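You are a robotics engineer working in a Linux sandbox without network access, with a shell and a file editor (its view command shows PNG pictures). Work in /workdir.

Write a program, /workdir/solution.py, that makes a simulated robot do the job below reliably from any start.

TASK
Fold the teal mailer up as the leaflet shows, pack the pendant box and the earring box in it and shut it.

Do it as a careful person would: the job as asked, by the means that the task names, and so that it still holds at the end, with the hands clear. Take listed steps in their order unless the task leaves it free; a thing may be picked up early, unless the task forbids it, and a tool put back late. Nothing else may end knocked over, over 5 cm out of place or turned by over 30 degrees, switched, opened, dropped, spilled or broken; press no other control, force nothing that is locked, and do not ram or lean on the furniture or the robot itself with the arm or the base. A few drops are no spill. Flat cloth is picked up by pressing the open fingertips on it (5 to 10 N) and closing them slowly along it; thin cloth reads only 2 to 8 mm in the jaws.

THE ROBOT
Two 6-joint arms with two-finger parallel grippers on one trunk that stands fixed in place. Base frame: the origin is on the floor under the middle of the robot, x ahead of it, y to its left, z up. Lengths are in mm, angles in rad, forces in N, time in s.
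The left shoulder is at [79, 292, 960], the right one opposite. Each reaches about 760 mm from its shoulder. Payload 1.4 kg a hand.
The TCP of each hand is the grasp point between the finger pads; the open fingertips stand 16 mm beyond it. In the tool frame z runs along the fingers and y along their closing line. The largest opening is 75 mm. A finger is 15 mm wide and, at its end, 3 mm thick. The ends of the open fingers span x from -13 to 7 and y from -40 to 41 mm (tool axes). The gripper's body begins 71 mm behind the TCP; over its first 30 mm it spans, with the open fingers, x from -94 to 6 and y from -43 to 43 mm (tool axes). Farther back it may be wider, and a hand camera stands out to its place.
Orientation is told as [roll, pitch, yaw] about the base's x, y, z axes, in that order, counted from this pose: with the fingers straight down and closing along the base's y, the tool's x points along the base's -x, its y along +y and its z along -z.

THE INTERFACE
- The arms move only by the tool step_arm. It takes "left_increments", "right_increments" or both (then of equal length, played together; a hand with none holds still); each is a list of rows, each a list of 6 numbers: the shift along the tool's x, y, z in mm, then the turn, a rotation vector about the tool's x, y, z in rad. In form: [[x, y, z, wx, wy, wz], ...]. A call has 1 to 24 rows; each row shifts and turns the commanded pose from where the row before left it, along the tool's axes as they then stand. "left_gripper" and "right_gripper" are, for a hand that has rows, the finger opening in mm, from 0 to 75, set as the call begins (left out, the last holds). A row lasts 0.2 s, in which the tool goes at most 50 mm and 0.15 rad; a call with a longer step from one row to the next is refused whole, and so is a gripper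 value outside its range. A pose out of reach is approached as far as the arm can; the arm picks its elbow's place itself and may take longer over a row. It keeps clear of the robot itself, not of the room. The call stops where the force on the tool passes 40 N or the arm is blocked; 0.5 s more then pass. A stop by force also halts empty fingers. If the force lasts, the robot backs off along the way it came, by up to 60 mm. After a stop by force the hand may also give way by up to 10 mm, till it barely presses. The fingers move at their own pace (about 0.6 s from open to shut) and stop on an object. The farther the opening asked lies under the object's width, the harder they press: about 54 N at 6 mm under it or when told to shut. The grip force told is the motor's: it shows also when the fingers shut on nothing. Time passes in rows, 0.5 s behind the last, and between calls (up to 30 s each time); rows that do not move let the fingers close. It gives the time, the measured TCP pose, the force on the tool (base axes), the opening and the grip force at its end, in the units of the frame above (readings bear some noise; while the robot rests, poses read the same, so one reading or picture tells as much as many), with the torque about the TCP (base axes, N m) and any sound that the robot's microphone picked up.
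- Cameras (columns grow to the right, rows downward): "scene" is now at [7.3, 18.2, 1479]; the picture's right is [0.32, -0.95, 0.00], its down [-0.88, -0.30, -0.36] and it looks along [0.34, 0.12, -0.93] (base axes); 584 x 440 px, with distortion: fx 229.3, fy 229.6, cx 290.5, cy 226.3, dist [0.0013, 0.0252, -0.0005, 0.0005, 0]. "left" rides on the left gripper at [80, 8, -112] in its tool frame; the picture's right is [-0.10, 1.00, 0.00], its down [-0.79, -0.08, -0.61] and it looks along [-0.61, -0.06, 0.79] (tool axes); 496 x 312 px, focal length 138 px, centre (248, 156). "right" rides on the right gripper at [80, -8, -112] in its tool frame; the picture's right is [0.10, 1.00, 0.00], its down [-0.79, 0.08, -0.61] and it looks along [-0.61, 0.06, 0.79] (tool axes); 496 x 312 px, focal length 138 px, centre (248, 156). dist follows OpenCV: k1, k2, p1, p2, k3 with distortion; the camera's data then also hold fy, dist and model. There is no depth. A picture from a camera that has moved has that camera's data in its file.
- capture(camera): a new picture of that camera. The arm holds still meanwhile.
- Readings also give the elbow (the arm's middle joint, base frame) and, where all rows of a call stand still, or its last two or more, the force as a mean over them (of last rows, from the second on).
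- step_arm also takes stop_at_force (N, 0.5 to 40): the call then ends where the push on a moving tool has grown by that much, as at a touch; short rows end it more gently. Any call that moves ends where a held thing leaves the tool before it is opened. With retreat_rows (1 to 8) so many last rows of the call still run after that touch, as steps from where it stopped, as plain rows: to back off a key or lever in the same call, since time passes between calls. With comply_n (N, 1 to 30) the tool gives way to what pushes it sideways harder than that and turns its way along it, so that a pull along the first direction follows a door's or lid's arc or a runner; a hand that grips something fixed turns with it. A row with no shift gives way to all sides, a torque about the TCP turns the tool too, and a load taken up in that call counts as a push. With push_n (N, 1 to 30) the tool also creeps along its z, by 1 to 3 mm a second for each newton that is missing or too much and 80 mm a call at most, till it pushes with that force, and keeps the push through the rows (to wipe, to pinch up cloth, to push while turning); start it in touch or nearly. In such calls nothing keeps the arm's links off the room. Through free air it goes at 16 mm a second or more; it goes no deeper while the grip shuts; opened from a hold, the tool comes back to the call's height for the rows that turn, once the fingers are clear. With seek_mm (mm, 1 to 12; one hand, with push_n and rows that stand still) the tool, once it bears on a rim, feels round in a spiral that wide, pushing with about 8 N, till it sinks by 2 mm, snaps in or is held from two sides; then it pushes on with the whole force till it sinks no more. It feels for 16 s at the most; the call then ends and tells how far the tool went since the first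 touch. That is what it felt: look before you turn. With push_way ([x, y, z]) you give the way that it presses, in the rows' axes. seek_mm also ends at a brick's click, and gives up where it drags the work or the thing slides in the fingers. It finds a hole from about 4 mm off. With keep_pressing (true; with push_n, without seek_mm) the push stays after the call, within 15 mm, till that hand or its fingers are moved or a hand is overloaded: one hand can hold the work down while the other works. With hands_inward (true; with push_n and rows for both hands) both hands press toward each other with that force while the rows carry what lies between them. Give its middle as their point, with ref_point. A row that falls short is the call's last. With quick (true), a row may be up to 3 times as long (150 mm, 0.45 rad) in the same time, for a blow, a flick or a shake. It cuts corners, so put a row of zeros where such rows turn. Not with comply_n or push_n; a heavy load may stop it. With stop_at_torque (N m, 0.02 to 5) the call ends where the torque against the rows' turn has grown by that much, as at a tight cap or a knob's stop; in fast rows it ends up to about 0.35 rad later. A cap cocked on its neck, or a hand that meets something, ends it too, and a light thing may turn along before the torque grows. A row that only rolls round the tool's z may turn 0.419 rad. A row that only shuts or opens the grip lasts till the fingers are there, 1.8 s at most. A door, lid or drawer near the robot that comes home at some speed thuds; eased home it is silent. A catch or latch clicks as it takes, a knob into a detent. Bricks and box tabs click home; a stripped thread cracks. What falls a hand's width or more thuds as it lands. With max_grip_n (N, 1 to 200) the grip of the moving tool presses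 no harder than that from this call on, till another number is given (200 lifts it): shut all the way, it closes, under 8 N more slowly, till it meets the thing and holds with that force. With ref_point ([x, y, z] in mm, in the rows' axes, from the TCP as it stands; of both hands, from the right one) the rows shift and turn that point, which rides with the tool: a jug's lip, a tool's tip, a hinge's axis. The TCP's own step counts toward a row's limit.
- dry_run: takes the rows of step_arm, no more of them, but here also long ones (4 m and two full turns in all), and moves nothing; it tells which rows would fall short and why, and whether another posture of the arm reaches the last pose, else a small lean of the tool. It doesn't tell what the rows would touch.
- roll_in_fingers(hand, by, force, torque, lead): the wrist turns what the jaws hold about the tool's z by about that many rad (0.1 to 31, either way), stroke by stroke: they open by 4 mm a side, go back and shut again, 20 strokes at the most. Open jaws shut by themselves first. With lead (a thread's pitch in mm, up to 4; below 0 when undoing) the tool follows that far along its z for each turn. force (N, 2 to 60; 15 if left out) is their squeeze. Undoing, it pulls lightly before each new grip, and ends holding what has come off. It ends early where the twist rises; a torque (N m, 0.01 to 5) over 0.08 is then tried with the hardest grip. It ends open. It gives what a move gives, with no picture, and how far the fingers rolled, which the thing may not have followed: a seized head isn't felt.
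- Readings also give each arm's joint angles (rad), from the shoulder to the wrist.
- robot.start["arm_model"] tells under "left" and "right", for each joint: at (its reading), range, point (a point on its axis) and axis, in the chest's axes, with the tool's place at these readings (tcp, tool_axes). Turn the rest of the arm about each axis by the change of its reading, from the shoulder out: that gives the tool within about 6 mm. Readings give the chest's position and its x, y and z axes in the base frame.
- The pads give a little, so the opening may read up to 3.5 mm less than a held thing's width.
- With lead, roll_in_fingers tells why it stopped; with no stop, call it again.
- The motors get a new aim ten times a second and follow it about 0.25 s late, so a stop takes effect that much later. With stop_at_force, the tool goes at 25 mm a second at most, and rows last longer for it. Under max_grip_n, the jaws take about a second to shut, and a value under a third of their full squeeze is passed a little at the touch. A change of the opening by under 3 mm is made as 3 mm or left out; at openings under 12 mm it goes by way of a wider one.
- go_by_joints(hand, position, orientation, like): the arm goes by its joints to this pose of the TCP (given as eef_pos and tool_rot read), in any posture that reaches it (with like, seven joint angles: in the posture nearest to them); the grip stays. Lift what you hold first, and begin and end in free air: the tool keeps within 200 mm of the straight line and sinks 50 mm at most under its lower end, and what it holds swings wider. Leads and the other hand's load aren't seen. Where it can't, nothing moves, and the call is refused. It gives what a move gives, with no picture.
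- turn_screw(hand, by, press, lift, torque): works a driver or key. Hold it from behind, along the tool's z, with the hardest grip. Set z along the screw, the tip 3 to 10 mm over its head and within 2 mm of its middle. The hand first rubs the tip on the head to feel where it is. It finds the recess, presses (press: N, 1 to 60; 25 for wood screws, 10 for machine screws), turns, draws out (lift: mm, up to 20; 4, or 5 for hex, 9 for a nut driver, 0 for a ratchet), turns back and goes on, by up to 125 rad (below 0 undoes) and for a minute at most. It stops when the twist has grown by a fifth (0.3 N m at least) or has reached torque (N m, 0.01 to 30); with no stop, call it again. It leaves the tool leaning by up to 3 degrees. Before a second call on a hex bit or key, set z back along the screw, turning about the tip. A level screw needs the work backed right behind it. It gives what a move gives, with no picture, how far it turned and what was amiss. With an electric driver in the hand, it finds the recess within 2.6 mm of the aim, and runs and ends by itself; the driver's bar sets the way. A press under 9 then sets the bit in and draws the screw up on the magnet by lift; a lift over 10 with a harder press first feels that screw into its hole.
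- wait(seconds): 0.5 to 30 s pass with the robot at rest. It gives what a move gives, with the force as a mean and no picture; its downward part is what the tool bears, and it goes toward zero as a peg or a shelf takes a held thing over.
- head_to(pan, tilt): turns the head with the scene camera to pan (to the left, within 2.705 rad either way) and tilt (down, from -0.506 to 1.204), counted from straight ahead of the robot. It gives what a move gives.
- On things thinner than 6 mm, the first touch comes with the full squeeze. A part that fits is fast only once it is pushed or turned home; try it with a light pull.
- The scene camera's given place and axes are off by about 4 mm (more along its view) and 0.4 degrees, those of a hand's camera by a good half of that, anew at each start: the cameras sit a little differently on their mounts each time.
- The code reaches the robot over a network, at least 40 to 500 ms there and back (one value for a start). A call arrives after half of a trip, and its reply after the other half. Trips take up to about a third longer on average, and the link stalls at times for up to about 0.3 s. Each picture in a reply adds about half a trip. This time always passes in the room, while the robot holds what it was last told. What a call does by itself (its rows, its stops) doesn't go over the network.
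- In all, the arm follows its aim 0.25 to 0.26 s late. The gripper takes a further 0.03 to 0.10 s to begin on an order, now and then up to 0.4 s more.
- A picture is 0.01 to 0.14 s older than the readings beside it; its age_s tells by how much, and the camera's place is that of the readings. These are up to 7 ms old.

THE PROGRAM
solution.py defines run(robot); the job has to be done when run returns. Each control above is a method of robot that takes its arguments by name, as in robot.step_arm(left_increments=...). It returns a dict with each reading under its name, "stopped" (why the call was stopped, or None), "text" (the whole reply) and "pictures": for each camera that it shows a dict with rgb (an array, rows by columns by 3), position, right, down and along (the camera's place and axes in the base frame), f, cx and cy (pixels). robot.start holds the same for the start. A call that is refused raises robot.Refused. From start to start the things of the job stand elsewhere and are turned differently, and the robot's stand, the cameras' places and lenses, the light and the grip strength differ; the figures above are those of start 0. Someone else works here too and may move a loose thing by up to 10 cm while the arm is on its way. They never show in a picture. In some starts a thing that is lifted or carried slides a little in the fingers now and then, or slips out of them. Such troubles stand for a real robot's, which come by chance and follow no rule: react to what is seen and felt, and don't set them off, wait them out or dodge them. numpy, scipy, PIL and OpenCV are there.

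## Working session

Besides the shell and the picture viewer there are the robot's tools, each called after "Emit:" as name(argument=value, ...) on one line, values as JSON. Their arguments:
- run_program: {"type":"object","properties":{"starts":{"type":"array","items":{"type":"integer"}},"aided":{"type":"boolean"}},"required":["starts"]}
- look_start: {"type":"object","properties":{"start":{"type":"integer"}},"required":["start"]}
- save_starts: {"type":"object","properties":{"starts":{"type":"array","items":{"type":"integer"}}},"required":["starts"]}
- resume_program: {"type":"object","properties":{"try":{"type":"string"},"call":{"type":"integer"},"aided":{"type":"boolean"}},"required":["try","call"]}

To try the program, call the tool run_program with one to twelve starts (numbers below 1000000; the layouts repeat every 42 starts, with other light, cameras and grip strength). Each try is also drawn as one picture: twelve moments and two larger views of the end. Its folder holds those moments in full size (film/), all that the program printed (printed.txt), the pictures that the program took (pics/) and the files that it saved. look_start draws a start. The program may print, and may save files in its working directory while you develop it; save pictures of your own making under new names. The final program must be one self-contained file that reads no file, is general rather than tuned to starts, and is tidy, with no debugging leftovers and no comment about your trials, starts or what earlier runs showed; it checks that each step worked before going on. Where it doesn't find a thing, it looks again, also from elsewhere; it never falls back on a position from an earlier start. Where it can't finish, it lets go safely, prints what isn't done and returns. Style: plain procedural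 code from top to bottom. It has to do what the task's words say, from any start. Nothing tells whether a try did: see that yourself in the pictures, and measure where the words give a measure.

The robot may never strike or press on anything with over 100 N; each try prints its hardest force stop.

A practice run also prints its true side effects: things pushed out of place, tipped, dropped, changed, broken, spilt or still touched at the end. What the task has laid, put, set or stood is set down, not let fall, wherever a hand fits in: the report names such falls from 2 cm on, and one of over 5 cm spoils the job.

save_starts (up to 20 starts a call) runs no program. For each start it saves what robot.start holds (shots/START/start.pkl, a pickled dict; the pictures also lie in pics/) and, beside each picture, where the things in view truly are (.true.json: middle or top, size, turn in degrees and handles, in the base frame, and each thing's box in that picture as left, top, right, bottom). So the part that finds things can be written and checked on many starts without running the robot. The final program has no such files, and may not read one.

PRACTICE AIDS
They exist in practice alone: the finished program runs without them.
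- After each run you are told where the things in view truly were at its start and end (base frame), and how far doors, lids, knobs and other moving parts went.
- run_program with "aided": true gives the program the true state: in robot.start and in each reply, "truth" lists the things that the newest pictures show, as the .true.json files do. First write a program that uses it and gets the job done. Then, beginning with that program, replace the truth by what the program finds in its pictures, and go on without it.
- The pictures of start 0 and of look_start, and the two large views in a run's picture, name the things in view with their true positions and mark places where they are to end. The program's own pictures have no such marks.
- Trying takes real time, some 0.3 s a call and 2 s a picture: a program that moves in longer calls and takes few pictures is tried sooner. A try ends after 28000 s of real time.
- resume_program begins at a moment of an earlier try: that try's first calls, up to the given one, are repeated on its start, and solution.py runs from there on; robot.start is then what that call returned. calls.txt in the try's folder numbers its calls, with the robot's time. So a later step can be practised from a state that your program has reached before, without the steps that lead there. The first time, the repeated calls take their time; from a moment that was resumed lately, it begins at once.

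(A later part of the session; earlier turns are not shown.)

```bash
cd /workdir; cat ops.py | head -260
```

```text
from vision import *


# ---------------------------------------------------------------- holding and sliding the card

FINGERTIP = np.array([(x, y, 0) for x in (-6, 6) for y in (-2.6, 2.6)])
ELASTIC = 14.5  # degrees that a crease bends before it takes a set
SET = 0.625  # the share of a further bend that stays


def short(n): return ''.join(w[0] for w in n.split())


def look(*loose):
    estimate(pictures(), loose)
    report(loose)


def lead(R, direction):
    """How far the fingertips stand out from their middle in this direction."""
    return (FINGERTIP @ np.swapaxes(R[..., :3, :3], -1, -2) * np.asarray(direction)[..., None, :]).sum(-1).max(-1)


def set_after(bent):
    """Where a crease comes to rest after it was bent so far."""
    return SET * (bent - ELASTIC)


def pause(seconds):
    drive({hand: S['aim'][hand] for hand in HANDS}, rest=int(5 * seconds))


def home(hand):
    return pose(stance(-35 * SIDE[hand]), [300, 320 * SIDE[hand], 970])


def let_go(hand):
    """Take a holding hand off the card."""
    if S['hold'].pop(hand, None):
        move(hand, S['goal'][hand][0], speed=20)
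        move(hand, shift(0, 0, 14) @ S['goal'][hand][0] @ shift(0, 0, -20), speed=25)


def park(hand):
    let_go(hand)
    if np.linalg.norm((S['goal'][hand][0] - home(hand))[:3, 3]) > 5:
        travel(hand, home(hand))


def approach(hand, path, opening):
    """Bring a hand to the start of a path; the other goes home if it is idle and stands in the way."""
    let_go(hand)
    if other(hand) not in S['hold'] and arm_gap(hand, joints_for(hand, path), S['q'][other(hand)]).min() < 30:
        park(other(hand))
    travel(hand, path[0], opening)


def overlook(hand, point, away=130, unlike=()):
    """Point the open hand at a place, in a stance unlike those given."""
    R = stances(2500, 50)
    paths = pose(R, point - away * R[:, :3, 2])[:, None]
    cost = sum((3 * np.exp(np.trace(T[:3, :3].T @ R[:, :3, :3], axis1=1, axis2=2) - 2) for T in unlike), 2 * R[:, 2, 2])
    approach(hand, paths[rate(hand, paths, 75, None, cost, S['q'][other(hand)], ()).argmax()], 75)
    return where(hand)


def lying():
    """The panels that lie flat on the table."""
    return [name for name, frame in zip(NAMES, panels(shape({'tilt': 0}))) if frame[2, 2] > 0.996 and frame[2, 3] < TABLE + 8]


def pin_paths(figures, shapes):
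    """The shut fingers come down on a spot of the flat card and stay on it through these shapes."""
    R = stance(*figures.T[:3])
    spots = np.c_[figures[:, 3:], 2 * CARD + lead(R, [0, 0, -1])]
    contact = np.stack([pose(R, apply(frame, spots)) for frame in mailer(shapes)], 1)
    return np.concatenate([shift(0, 0, 14) @ contact[:, :1] @ shift(0, 0, -15), contact], 1)


def plan_pin(hand, spots, shapes, beside=None, apart=None, loads=None):
    """The best way to pin the card within spots (low, high), clear of these shapes and of the other arm's joints meanwhile.
    loads are places and forces in the mailer's frame that are not to turn it."""
    shapes, flat = np.vstack([shape(), shapes]), lying()
    beside = None if beside is None else np.vstack([beside[:1], beside[:1], beside])

    def judge(figures):
        paths, spot = pin_paths(figures, shapes), np.c_[figures[:, 3:], 0 * figures[:, 0]]
        inside = np.max([depth_in(name, apply(inv(FLAT[INDEX[name]]), spot)) for name in flat], 0)
        sideways = np.degrees(np.arcsin(np.abs(paths[:, 0, 2, 1])))  # the thin side of a fingertip digs into the card
        cost = 0.04 * figures[:, 2] + 0.8 * np.maximum(sideways - 24, 0) + np.maximum(13 - inside, 0) + np.maximum(20 - inland(paths[..., :3, 3]).min(1), 0)
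        if apart is None:
            cost += 0.04 * np.abs(figures[:, 3:] - np.mean(spots, 0)).sum(1)
        else:
            cost += 0.15 * np.maximum(200 - np.linalg.norm(figures[:, 3:] - apart, axis=1), 0)
        if loads is not None:
            torque = np.abs(np.cross(loads[0] - spot[:, None], loads[1])[..., 2]).max(1)
            cost += 0.04 * np.maximum(torque - np.where(np.abs(spot[:, 0]) < 90, 180, 130), 0)
            cost += 6 * np.maximum(-stance(*figures.T[:3])[:, :2, 2] @ (loads[1] @ mailer()[:3, :3].T)[:, :2].T, 0).max(1) / 2
        return rate(hand, paths, 0, np.vstack([shape(), shapes]), cost, beside, flat)

    figures, mark = search([-270, -270, 0, *spots[0]], [180, 180, 70, *spots[1]], judge, 1000, 7)
    return mark, figures


def pin(hand, figures, force):
    """Pin the card with the shut fingers."""
    approach(hand, pin_paths(figures[None], shape()[None])[0], 0)
    look()
    contact = pin_paths(figures[None], shape()[None])[0, 1]
    settle(hand, shift(0, 0, 6) @ contact, tries=1)
    asked = min(force, 10)
    move(hand, [contact] * 3, [[0, 0, 0], [0, 0, -3], [0, 0, -asked]], speed=8)
    for _ in range(3):
        felt = S['reply'][hand + '_force']
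        if felt[2] > force - 3 or np.linalg.norm(felt) > force + 3:
            break
        asked = min(asked + 0.85 * (force - felt[2]), 1.3 * force)
        move(hand, contact, [0, 0, -asked], speed=8)
    S['hold'][hand] = 'pin'
    S['x'][19:22] = 0
    debug('pin', hand, described(where(hand)), asked, S['reply'][hand + '_force'])


def toward(target, count=5, start=None):
    x = np.linspace(S['x'][:3] if start is None else start, target, count, axis=-2)
    return shape({'x': x[..., 0], 'y': x[..., 1], 'yaw': x[..., 2]})


def way_to(target, count=150):
    """A place to pass on the way to target (x, y, yaw), such that the card keeps off other things, and the room that leaves."""
    start = S['x'][:3]
    vias = start + RANDOM.uniform(0, 1, (count, 1)) * (target - start) + RANDOM.normal(0, [35, 35, 10], (count, 3))
    vias[0] = (start + target) / 2
    runs = np.concatenate([toward(vias), toward(target, start=vias)], 1)
    gone = np.cumsum(np.linalg.norm(np.diff(runs[..., :3], axis=1) * [1, 1, 3], axis=2), 1)
    free = (card_room(runs[:, 1:]) - np.minimum(card_room(shape()) + 0.2 * gone, 25)).min(1)
    best = np.argmax(np.minimum(free, 0) - 0.05 * gone[:, -1])
    return vias[best], free[best]


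def slide(target, weight=8):
    """Slide the card to another place (x, y, yaw) under both hands."""
    target = np.array(target, float)
    via, free = way_to(target)
    run, anywhere = np.vstack([toward(via, 3), toward(target, 3, via)[1:]]), ((-150, -105), (150, 205))
    first, right = plan_pin('right', anywhere, run, apart=(-70, 40))
    second, left = plan_pin('left', anywhere, run, joints_for('right', pin_paths(right[None], run)[0, 1:]), right[3:])
    debug('slide', target, via, free, first, second)
    let_go('left')
    pin('right', right, weight)
    pin('left', left, weight)
    for place in (via, target, target, target):
        paths = {}
        for hand in HANDS:
            track = apply(mailer(toward(place)) @ inv(mailer()), where(hand)[:3, 3])
            track[:, 2] = S['goal'][hand][0][2, 3]
            pull = 0.4 * weight * unit(np.gradient(track, axis=0)) - [0, 0, weight]
            paths[hand] = aim_along(hand, pose(S['goal'][hand][0], track), pull)
        drive(paths, speed=14)
        S['x'][:3] = place
        look('x', 'y', 'yaw')
        if np.linalg.norm((S['x'][:3] - target) * [1, 1, 3]) < 15:
            break
    for hand in HANDS:
        S['goal'][hand] = pose(S['goal'][hand][0], [*where(hand)[:2, 3], S['goal'][hand][0][2, 3]]), S['goal'][hand][1]
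        let_go(hand)


# ---------------------------------------------------------------- lifting a flat flap

# For each flap that is lifted by a lever: how far out its edge lies, and the stretches of that edge where it may be gripped.
EDGES = {'front wall': (62.5, [(-74, -26), (26, 74)]), 'left lid wing': (54, [(-11, -4)]),
         'left inner wall': (67.7, [(-36, -27), (27, 36)]), 'right inner wall': (67.7, [(-36, -27), (27, 36)])}


def raised(name):
    """The angle of a flap; a wall top and its inner wall count as one."""
    return angle(name) + (angle(name.replace('inner wall', 'wall top')) if 'inner' in name else 0)


def lever_paths(name, figures):
    """The open hand comes down astride a flap and rolls over its inner fingertip. Gives the paths and the flap's angles."""
    length, stretches = EDGES[name]
    hinged = name.replace('inner wall', 'wall top')
    F, first, span = panel(hinged, shape({hinged: 0, 'tilt': 0})), max(raised(name), 0), min(length + 13, 74)
    along, way, pitch, late, to = figures.T
    along, way = np.interp(along, np.sort(np.r_[0:len(stretches), 1:len(stretches) + 1]), np.ravel(stretches)), np.sign(way)
    bent = np.radians(np.linspace(first, to, 7, axis=1))
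    x, z = length * np.cos(bent) + CARD * np.sin(bent) + span - length, length * np.sin(bent) - CARD * np.cos(bent) - CARD
    roll = np.degrees(np.arctan2(z, x) - np.clip(z[:, :1] - 4, 0, 9) / span)
    pitch = pitch[:, None] + (late - pitch)[:, None] * np.linspace(0, 1, 7) ** 2
    inner = F @ shift(length - span, along[:, None], CARD + 6 * np.abs(np.sin(np.radians(pitch))))
    arc = inner @ turn(1, -roll) @ shift(np.hypot(x, z) / 2) @ turn(0, pitch) @ stance(90 * way)[:, None]
    outer = shift(0, -way * span / 2, 0)
    touch = arc[:, 0] @ outer @ turn(0, -4 * way) @ inv(outer)
    landing = shift(*(7 * F[:3, 0])) @ touch
    return np.concatenate([np.stack([shift(0, 0, 25) @ landing, landing, touch], 1), arc], 1), outer[:, :3, 3], np.degrees(bent)


def plan_lever(hand, name):
    first = max(raised(name), 0)
    most = 50 if first < 6 else 60

    def judge(figures):
        paths, outer, bent = lever_paths(name, figures)
        along, way, pitch, late, to = figures.T
        cost = 0.3 * np.abs(pitch) + 0.1 * np.abs(late) + 0.3 * (most - to) + np.abs(along % 1 - 0.5)
        cost += np.maximum(14 - inland((paths[:, 1] @ shift(*outer.T))[:, :3, 3]), 0)
        shapes = shape({name: bent[np.argmax(to), [0, 0, 0, *range(7)]] - first + angle(name), 'tilt': 0})
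        return rate(hand, paths, 2 * abs(outer[0, 1]) + 1, shapes, cost)

    figures, mark = search((0, -1, -6, -30, min(first + 30, 50)), (len(EDGES[name][1]), 1, 6, 30, most), judge, 300, 5)
    return mark, hand, figures


def lever(name, hand, figures, weight=22):
    """Lift a flat flap with one hand: one fingertip pins the card down inside the crease,
    the other grips the flap's edge, and the hand rolls over the first."""
    path, outer, bent = (part[0] for part in lever_paths(name, figures[None]))
    span, down = 2 * abs(outer[1]), np.array([0, 0, -weight])
    approach(hand, path, span + 1)
    look()
    path, outer, bent = (part[0] for part in lever_paths(name, figures[None]))
    above, landing, touch, arc = *path[:3], path[3:]
    inward, flat = unit((touch - landing)[:3, 3]), bent[0] < 6
    settle(hand, shift(0, 0, 7) @ landing)
    sunk = shift(0, 0, -1.5 * flat)
    move(hand, [sunk @ landing, shift(*(3 * inward)) @ sunk @ touch], speed=4)
    off = (where(hand) - touch)[:3, 3]
    arc = shift(*(off * [1, 1, 0])) @ arc
    move(hand, arc[0], bearing(arc[0], -outer * (0.3 if flat else 1), down), speed=6)
    for grip in EDGES[name][0] - 7 * ('inner' in name) + np.array([3.5, 0.4, -2.7]):
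        move(hand, arc[0], bearing(arc[0], -outer * (0.7 if flat else 1), down), grip=grip, max_grip_n=20, speed=3)
        if S['reply'][hand + '_grasp_force'] > 7:
            break
    widths = [S['reply'][hand + '_width'], S['reply'][hand + '_grasp_force']]
    loads = np.array([bearing(T, -outer, share * down + inward) for T, share in zip(arc, (1, 1, 1, 1, 0.9, 0.75, 0.6))])
    for part in (slice(1, 4), slice(4, 7)):
        move(hand, arc[part], loads[part], speed=6)
        widths += [S['reply'][hand + '_width'], S['reply'][hand + '_grasp_force']]
    debug('lever', hand, short(name), int(bent[-1]), off @ mailer()[:3, :3], np.array(widths), (where(hand) - arc[-1])[:3, 3] @ mailer()[:3, :3])
    peek(hand, name)
    move(hand, shift(0, 0, 5) @ arc[-1], grip=span + 1, max_grip_n=200, speed=12)
    move(hand, shift(0, 0, 20) @ arc[-1] @ shift(0, 0, -25), speed=20)
    rest = max(set_after(bent[-1] - 4), bent[0])
    S['x'][SLOT[name]] += rest - bent[0]
    look(name)


def lift(name, least):
    for _ in range(6):
        if raised(name) > least:
            return
        mark, hand, figures = max((plan_lever(hand, name) for hand in HANDS), key=lambda plan: plan[0])
        if mark < -15:
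            raise Trouble('no hand can reach the ' + name)
        lever(name, hand, figures)
    raise Trouble('the %s does not come up' % name)
```

```bash
cd /workdir; sed -n 260,500p ops.py; cat dev.py x2.py x1.py
```

```text
# ---------------------------------------------------------------- bending creases by pushing
# A job tells the panel to push, the spots on the flat blank where to push it and where to pin the mailer meanwhile,
# the run of the creases' angles (the first is the one to be set) and the force that they take.

def spun(R, vectors):
    """Stances turned about the room's axes by rotation vectors in degrees."""
    turns = Rotation.from_rotvec(np.radians(vectors).reshape(-1, 3)).as_matrix().reshape(vectors.shape[:-1] + (3, 3))
    return pose(turns @ R[..., :3, :3], np.zeros(3))


def push_paths(job, figures):
    """Paths that lead the shut fingers against a panel's outer face through the job's shapes, from a place clear of it.
    Also gives how much nearer than their tips the fingers come to the panel farther back."""
    name, f = job['panel'], figures[:, None]
    frames = panel(name, shape(job['bends']))
    t = np.linspace(0, 1, len(frames))[:, None]
    spin = np.degrees(Rotation.from_matrix(frames[1:, :3, :3] @ np.swapaxes(frames[:-1, :3, :3], 1, 2)).as_rotvec())
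    spin = np.cumsum(np.vstack([np.zeros(3), spin]), 0)
    R = spun(stance(f[..., 0], f[..., 1], f[..., 2]), f[..., 3:4] * spin + f[..., 4:7] * t + f[..., 7:10] * 4 * t * (1 - t))
    spots = f[..., 10:12] + np.minimum(job.get('soon', 1) * t, 1) * job.get('inward', (0, 0))
    spots = apply(inv(FLAT[INDEX[name]]), np.concatenate([spots, 0 * spots[..., :1]], -1))
    local = inv(frames) @ pose(R, (frames @ shift(spots[..., 0], spots[..., 1]))[..., :3, 3])
    balls = hand_balls(0)[:42]
    centres = apply(local, balls[:, :3])
    outside = np.maximum(-depth_in(name, centres), 0) * (np.arange(len(balls)) >= 6)
    depth = np.where(outside < balls[:, 3], centres[..., 2] + CARD + np.sqrt(np.maximum(balls[:, 3] ** 2 - outside ** 2, 0)), 0)
    paths = frames @ shift(0, 0, -depth.max(-1)) @ local
    entry = mailer()[:3, :3] @ job['entry'] if 'entry' in job else -12 * frames[0, :3, 2]
    paths = np.concatenate([shift(*entry) @ paths[:, :1], paths], 1)
    sunk = np.maximum(TABLE + 1 - 3 * paths[..., 2, 2] + lead(paths, [0, 0, -1]) - paths[..., 2, 3], 0)
    paths[..., 2, 3] += sunk
    return paths, np.maximum((depth - 0.1 * balls[:, 2]).max(-1) - depth[..., :6].max(-1), sunk[:, 1:])


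def push_forces(job):
    """The forces along a push; a flap that is met at its edge is also pressed toward its crease at first."""
    frames = panel(job['panel'], shape(job['bends']))
    step = np.arange(len(frames))[:, None]
    return job['force'] * frames[:, :3, 2] * (step > 0) - job.get('snug', 0) * frames[:, :3, 0] * (step < 3)


def plan_push(hand, job, beside=None, seed=None):
    """The best way for the shut fingers to do a job."""
    shapes = np.vstack([shape({'tilt': 0}), shape(job['bends'])])
    low, high = np.sort(job['spots'], 0)

    def judge(figures):
        paths, flank = push_paths(job, figures)
        cost = 0.6 * np.maximum(flank.max(1) - job.get('flank', 6), 0) + 0.01 * np.abs(figures[:, 4:10]).sum(1)
        cost += 0.03 * np.abs(figures[:, 10:] - (low + high) / 2).sum(1)
        if 'under' in job:
            back = -paths[:, 1, :3, 2] @ mailer()[:3, :3]
            cost += 0.6 * np.maximum(np.degrees(np.arctan2(back[:, 2], back[:, :2] @ unit(job['entry'][:2]))) - job['under'], 0)
            cost += 2 * np.maximum(lead(paths[:, 1], [0, 0, 1]) - 3.2, 0)
        return rate(hand, paths, 0, shapes, cost, beside, family(job['panel']))

    figures, mark = search([-270, -270, 0, 0, *[-40] * 3, *[-20] * 3, *low], [180, 180, 88, 1, *[40] * 3, *[20] * 3, *high], judge, 2500, 12, seed)
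    return mark, figures


def plan_fold(hand, job):
    """A push by this hand and a pin by the other that keep clear of each other."""
    def pinning(figures):
        path = push_paths(job, figures[None])[0][0, 1:]
        loads = (inv(mailer()) @ path)[:, :3, 3], push_forces(job) @ mailer()[:3, :3]
        return max((plan_pin(other(hand), spots, shape(job['bends']), joints_for(hand, path), loads=loads) for spots in job['pins']), key=lambda plan: plan[0])

    mark, figures = plan_push(hand, job)
    held, holder = pinning(figures)
    if held < min(mark, 5):
        mark, figures = plan_push(hand, job, joints_for(other(hand), pin_paths(holder[None], shape()[None])[0, 1]), figures)
        held, holder = pinning(figures)
    debug('plan', hand, job['panel'], 'push %.1f pin %.1f' % (mark, held))
    return min(mark, held), hand, holder, figures


def push(hand, make_job, figures):
    """Bend creases with the shut fingers on a panel, and let them come back to rest."""
    path = push_paths(make_job(), figures[None])[0][0]
    approach(hand, np.vstack([shift(0, 0, max(TABLE + 15 - path[0, 2, 3], 0)) @ path[:1], path]), 0)
    look()
    job = make_job()
    entry, *path = push_paths(job, figures[None])[0][0]
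    path, normals, forces = np.array(path), panel(job['panel'], shape(job['bends']))[:, :3, 2], push_forces(job)
    crease, bent = next(iter(job['bends'].items()))
    rest = max(set_after(bent[-1]), angle(crease))
    debug('push', hand, described(entry), described(path[0]), described(path[len(path) // 2]), described(path[-1]))
    settle(hand, shift(0, 0, 3) @ entry)
    move(hand, [entry, path[0]], speed=7)
    debug('entered', described(where(hand)), S['reply'][hand + '_force'])
    peek(hand, crease)
    held, weight = S['goal'][other(hand)]
    for steps in np.array_split(np.arange(len(bent)), 4):
        braced = weight[:3] - forces[steps] * [0.8, 0.8, 0]
        drive({hand: aim_along(hand, path[steps], forces[steps]), other(hand): aim_along(other(hand), [held] * len(steps), braced)}, speed=10)
        debug('pushed', int(bent[steps[-1]]), described(where(hand)))
        peek(hand, crease)
    pause(job.get('hold', 2))
    steps = np.arange(len(bent) - 2, max(np.searchsorted(bent, rest - 4) - 2, -1), -1)
    easing = job['force'] * normals[steps] * np.maximum(bent[steps, None] - rest, 0) / (bent[-1] - rest)
    drive({hand: aim_along(hand, path[steps], easing), other(hand): aim_along(other(hand), held, weight)}, speed=10)
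    move(hand, shift(*(-6 * normals[steps[-1]])) @ path[steps[-1]] @ shift(0, 0, -15), speed=20)
    S['x'][SLOT[crease]] = rest
    look(crease)


def fold(hands, make_job):
    """One hand pins the mailer, the other does the job."""
    mark, hand, holder, figures = max((plan_fold(hand, make_job()) for hand in hands), key=lambda plan: plan[0])
    if mark < -25:
        raise Trouble('the hands cannot fold the ' + make_job()['panel'])
    let_go(hand)
    pin(other(hand), holder, np.clip(12 * make_job()['force'], 14, 22))
    push(hand, make_job, plan_push(hand, make_job(), S['q'][other(hand)], figures)[1])


def run_to(crease, most, least=0, count=8):
    return {crease: np.linspace(max(angle(crease), least), most, count), 'tilt': np.zeros(count)}


def riding(name, count=8):
    """The angles of a flap that rides on the fingers while they scoop under it."""
    return {name: np.linspace(max(angle(name), 42), max(angle(name), 30), count)}


def scoop_job(most=108):
    return dict(panel='lid', bends=run_to('back wall', most, 4) | riding('left lid wing'), spots=[(-98, 162), (-92, 176)], force=1.3,
                entry=(-52, 0, 0), under=33, pins=[((-60, -30), (40, 10))])


def back_job(most=150):
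    return dict(panel='lid', bends=run_to('back wall', most), spots=[(-66, 130), (30, 152)], force=1.3, pins=[((105, -40), (145, 30))])


def front_job(most=152):
    job = dict(panel='front wall', bends=run_to('front wall', most, count=10), force=2.2, pins=[((-75, 0), (75, 22))])
    if angle('front wall') > 45:
        return job | dict(spots=[(-70, -99), (70, -95)], entry=(0, -12, -4))
    return job | dict(spots=[(24, -110), (60, -110)], inward=(0, 8), soon=2.5, flank=10, entry=(0, -17, 9), under=62, snug=1.3)


def upright_job(wall):
    y = 1 if 'back' in wall else -1
    return dict(panel=wall, bends=run_to(wall, 94, count=4), spots=[(-75, 90 * y), (75, 102 * y)], force=1.0, pins=[((-60, -25), (60, 25))])


def ear_job(name, most=156):
    x, y = -SIDE[name.split()[0]], 1 if 'back' in name else -1
    return dict(panel=name, bends=run_to(name, most, count=9), spots=[(120 * x, 65 * y), (127 * x, 72 * y)], force=1.0, flank=1,
                pins=[((-50 - 20 * x, -35), (50 - 20 * x, 25))])


def side_job(side, most=98):
    x, outer = -SIDE[side], side + ' outer wall'
    job = dict(panel=outer, force=2.0, pins=[((-35 - 35 * x, -35), (35 - 35 * x, 25))])
    if angle(outer) > 30:
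        return job | dict(bends=run_to(outer, most), spots=[(136 * x, -25), (144 * x, 25)])
    return job | dict(bends=run_to(outer, most, 5) | riding(side + ' inner wall'), spots=[(172 * x, -25), (177 * x, 25)], inward=(-32 * x, 0), entry=(62 * x, 0, 0), under=35)


# ---------------------------------------------------------------- rolling a side wall

BITE = np.array([60, 60, 60, 60, 50, 45, 36, 25, 12])


def bite_paths(side, figures):
    """The open fingers lay the inner wall over with one tip and come down astride the outer wall. Also gives the card's shapes."""
    x = -SIDE[side]
    outer, top, inner = (side + name for name in (' outer wall', ' wall top', ' inner wall'))
    shapes = shape({outer: np.maximum([0, 0, 75, *[90] * 6], min(angle(outer), 90)), top: np.maximum([0, 0, 8, 14, 25, 35, 50, 70, 90], angle(top)),
                    inner: np.maximum([0, 0, 28, 45, 65, 80, 90, 90, 90], min(angle(inner), 90))})
    way, ahead, y, swing, roll = figures.T[:, :, None]
    early = np.array([1, 1, 1, 1, 0.6, 0.3, 0, 0, 0])
    R = mailer() @ turn(1, x * roll * early) @ turn(2, swing * early) @ turn(0, ahead) @ stance(90 * np.sign(way))
    tips = (panel(inner, shapes) @ shift(40, x * y, -np.array([16, 5, 5, 4, 3, 3, 2, 2, 2])))[..., :3, 3]
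    return pose(R, tips - R[..., :3, 1] * np.sign(way)[..., None] * x * BITE[:, None] / 2), shapes


def plan_bite(hand, side, beside=None):
    def judge(figures):
        paths, shapes = bite_paths(side, figures)
        cost = 0.1 * np.abs(figures[:, 1:] - [10, 0, 0, 38]).sum(1)
        touching = family(side + ' outer wall') + [side + ' front ear', side + ' back ear']
        return np.min([rate(hand, paths[:, part], BITE[part[-1]], shapes[part], cost, beside, touching) for part in ([0, 2, 3], [4, 5], [6, 7])], 0)

    figures, mark = search([-1, -30, -22, -20, 25], [1, 45, 22, 20, 50], judge, 300, 5)
    return mark, hand, figures


def bite(side):
    mark, hand, figures = max((plan_bite(hand, side) for hand in HANDS), key=lambda plan: plan[0])
    paths, shapes = bite_paths(side, figures[None])
    x = -SIDE[side]
    held, holder = plan_pin(other(hand), ((-35 - 35 * x, -35), (35 - 35 * x, 25)), shapes, joints_for(hand, paths[0]))
    debug('bite', hand, 'mark %.1f pin %.1f' % (mark, held), figures)
    let_go(hand)
    pin(other(hand), holder, 23)
    approach(hand, paths[0], BITE[0])
    look()
    path = bite_paths(side, figures[None])[0][0]
    settle(hand, path[0])
    for T, opening in zip(path[1:], BITE[1:]):
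        move(hand, T, speed=8, grip=opening, max_grip_n=12)
        debug('biting', S['reply'][hand + '_width'], described(where(hand)), described(T))
        peek(hand, side + ' inner wall')
    for force in (12, 30):
        move(hand, path[-1], grip=0, max_grip_n=force, rest=2)
        debug('squeezed', S['reply'][hand + '_width'], S['reply'][hand + '_grasp_force'], described(where(hand)), S['reply'][hand + '_force'])
        peek(hand, side + ' inner wall')
    move(hand, path[-1], grip=26, max_grip_n=200)
    peek(hand, side + ' inner wall')
    move(hand, path[-1] @ shift(0, 0, -70), speed=10)
    S['x'][[SLOT[name] for name in family(side + ' outer wall')]] = 90
    look(*family(side + ' outer wall'))


def survey():
    """Find the flat blank, and learn from it where the hands and their cameras truly are."""
    views = [prepare(name, S['robot'].start['pictures'][name]) for name in ('left', 'right', 'scene')]
    S['x'] = locate(views, S['x'], np.array([260, 300, 180]))
    S['x'] = fit(views, S['x'], S['P'] + np.diag(WANDER ** 2))[0]
    seen = {hand: [] for hand in HANDS}
    for k, spot in enumerate((60, 0, 90)):
        for hand in HANDS:
            seen[hand].append(overlook(hand, apply(mailer(), [-SIDE[hand] * spot, 30 * SIDE[hand], 0]), 170 - 35 * k, seen[hand]))
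        views = pictures()
        for view in views[:2] if k == 0 else ():
            part, S['x'][part], S['P'][np.ix_(part, part)], weight = seat_camera(view)
            debug('seat', S['x'][part], weight)
        estimate(views, ())
        report(())
from ops import *
import sys, pickle, os, time
np.set_printoptions(precision=1, suppress=True, linewidth=200)
FAKE = os.environ.get('FAKE')
def debug(*a): print('%6.1f' % S['reply']['clock'], *[round(x, 1) if isinstance(x, float) else x for x in a])
def described(T):
    T = inv(mailer()) @ T; u = -T[:3, 2]; lean = np.degrees(np.arccos(np.clip(u[2], -1, 1))); to = np.degrees(np.arctan2(u[1], u[0]))
    R = turn(2, to) @ turn(1, -lean) @ turn(2, -to) @ T
    return '(%.0f %.0f %.0f|y%.0f l%.0f>%.0f)' % (*T[:3, 3], np.degrees(np.arctan2(-R[1, 0], -R[0, 0])), lean, to)
def short(n): return ''.join(w[0] for w in n.split())
def changes():
    "what has truly changed since it was last told"
    out = []
    for n in NAMES[1:]:
        t = S['true'].get('teal mailer ' + n)
        if t and abs(t['now'] - S['told'].get(n, 0)) >= 1.5: S['told'][n] = t['now']; out.append('%s %.0f' % (short(n), t['now']))
    m = S['true'].get('teal mailer')
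    if m:
        p = np.array([*m['centre'], m['yaw'], m['tilt']])
        if np.abs(p - S['told'].get('at', 0)).max() >= 2: S['told']['at'] = p; out.append('at %d,%d,%d,%d t%d' % tuple(p))
    return ' '.join(out)
def report(loose):
    if FAKE or not S['true']: return
    bad = ['%s %.0f(%.0f)' % (short(n), angle(n), S['fresh']['teal mailer ' + n]['now']) for n in NAMES[1:] if 'teal mailer ' + n in S['fresh'] and abs(angle(n) - S['fresh']['teal mailer ' + n]['now']) > 4]
    m = S['true'].get('teal mailer'); c = changes()
    d = S['x'][:3] - [*m['centre'][:2], m['yaw']] if m else S['x'][:3] * 0
    moved = np.abs(d - S.get('offset', 99)).max() > 2.5
    if moved: S['offset'] = d
    if bad or c or moved or S['matched'].sum() < .65 * S['seen'].sum(): debug('  look %d/%d' % (S['matched'].sum(), S['seen'].sum()), c, 'off %s' % d if moved else '', 'WRONG ' + ' '.join(bad) if bad else '')
    S['log'].append(dict(tag='estimate', loose=loose, x=S['x'].copy(), P=S['P'].copy()))
    for n in NAMES[1:] if S.get('cheat') else ():
        t = S['fresh'].get('teal mailer ' + n)
        if t and abs(angle(n) - t['now']) > 6: S['x'][SLOT[n]] = t['now']
    S['fresh'] = {}
def true_things():
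    T = S['true']
    for n, key in (('order board', 'board'), ('mailer leaflet', 'leaflet'), ('pendant box', 'pendant'), ('earring box', 'earring')):
        if n in T: S['things'][key] = shift(*T[n]['centre']) @ turn(2, T[n]['yaw']), np.array(T[n]['size']) / 2
    if 'mailer leaflet' in T:
        t = T['mailer leaflet']
        S['things']['leaflet'] = shift(*t['centre']) @ turn(2, t['yaw']) @ turn(0, 54) @ shift(0, 0, -58), np.array([210, 164, 60.])
    if 'order board' not in T and 'pendant box' in T and 'earring box' in T and 'board' not in S['things']:
        a, b = np.array(T['pendant box']['centre']), np.array(T['earring box']['centre'])
        S['things']['board'] = shift(*(a + b)[:2] / 2, 746) @ turn(2, np.degrees(np.arctan2(*(a - b)[1::-1]))), np.array([100, 60, 6.])
def peek(hand, name, tell=True):
    if FAKE: S['true'].setdefault('teal mailer ' + name, {'now': 0})
    if FAKE or not S['true']: return
    S['fresh'] = {}; S['robot'].capture(camera=hand)
    if 'teal mailer ' + name not in S['fresh']: S['robot'].capture(camera='scene')
    if 'teal mailer ' + name not in S['fresh']: S['robot'].capture(camera=other(hand))
    c = tell and changes()
    if c: print('         peek', c)
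    S['fresh'] = {}
class Counted:
    def __init__(s, r): s.r = r
    def __getattr__(s, k):
        v = getattr(s.r, k)
        if k in ('start', 'Refused'): return v
        def call(**a):
            S['calls'] += 1
            r = v(**a)
            if FAKE: return r
            with open('texts.txt', 'a') as f: print('##', S['calls'], k, {n: len(x) if 'increm' in n else x for n, x in a.items()}, '\n' + r['text'], file=f)
            for l in r['text'].split('\n'):
                if any(w in l.lower() for w in ('click', 'sound', 'thud')): debug('SOUND', l)
            if k == 'capture':
                new = {t['name']: t for t in r.get('truth') or []}; S['true'].update(new); S['fresh'].update(new)
                S['log'].append(dict(tag='pic', cam=a['camera'], pic=r['pictures'][a['camera']], truth=r.get('truth'), q=dict(S['q']), x=S['x'].copy(), seat=dict(S['seat']), r={k: v for k, v in S['reply'].items() if k != 'pictures'}))
            return r
        return call
if FAKE:
    def look(*loose): pass
    def survey():
        m = S['true']['teal mailer']; S['x'][:3] = *m['centre'][:2], m['yaw']
def begin(robot):
    if not FAKE: sys.stdout = open('out.txt', 'w', buffering=1)
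    S.update(robot=Counted(robot), calls=0, x=np.r_[380, 70, -45, np.zeros(SIZE - 3)], P=np.diag(DOUBT ** 2), things={}, hold={}, lost=set(), seat={}, edge=np.array([.707, .707, 270 * .707]), log=[], told={}, fresh={})
    S['true'] = {t['name']: t for t in robot.start.get('truth') or []}
    note(robot.start)
    S['aim'] = dict(S['q']); S['sent'] = dict(S['q']); S['trail'] = {h: np.zeros(6) for h in HANDS}; S['bias'] = {h: np.zeros(6) for h in HANDS}; S['goal'] = {h: (where(h), np.zeros(6)) for h in HANDS}
    S['opening'] = {h: float(round(S['reply'][h + '_width'])) for h in HANDS}
    true_things()
def checkpoint(name):
    "the state, to be embedded for resume_program"
    note(S['robot'].wait(seconds=.5)) if not S['hold'] else pause(.4)
    pickle.dump({k: v for k, v in S.items() if k not in ('robot', 'log', 'reply')}, open('state_%s.pkl' % name, 'wb'))
    debug('CHECKPOINT', name, 'call', S['calls'])
def resume(robot):
    import base64
    if not FAKE: sys.stdout = open('out.txt', 'w', buffering=1)
    S.update(pickle.loads(base64.b64decode(STATE)), robot=Counted(robot), log=[])
    if FAKE:
        robot.G = globals(); robot.T = {h: forward(h, S['sent'][h]) for h in HANDS}; robot.w = dict(S['opening']); note(robot.reply())
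    else: note(robot.start)
def run(robot):
    t = time.time()
    try: job(robot)
    except Exception:
        import traceback; traceback.print_exc(file=sys.stdout)
    debug('END real %d cpu %d' % (time.time() - t, time.process_time()))
    if not FAKE: pickle.dump(S['log'], open('log.pkl', 'wb'))
from dev import *
def job(robot):
    resume(robot); S['x'][:3] = 436, 100, -71; S['x'][19:22] = 0; S['x'][3] = 15
    fold(['right'], front_job)
    checkpoint('d')
    slide((402, 50, -76))
    checkpoint('e')
    fold(['left'], scoop_job)
    fold(['left'], back_job)
    checkpoint('f')
    for n in ('left back ear', 'left front ear'): fold(['left'], lambda: ear_job(n))
    for n in ('right back ear', 'right front ear'): fold(['right'], lambda: ear_job(n))
    checkpoint('g')
    fold(['left'], lambda: side_job('left'))
    checkpoint('h')
    for n in ('back wall', 'front wall'): fold(HANDS, lambda: upright_job(n))
    checkpoint('i')
from dev import *
def job(robot):
    begin(robot); S['cheat'] = True
    survey()
    slide((405, 70, -73))
    for n in ('right inner wall', 'left inner wall', 'left back ear', 'right front ear'): lift(n, 13)
    checkpoint('a')
    fold(['right'], lambda: scoop_job('right front ear', 138))
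    checkpoint('b')
    fold(['left'], lambda: scoop_job('left back ear', 105))
    fold(['left'], back_job)
    checkpoint('c')
```

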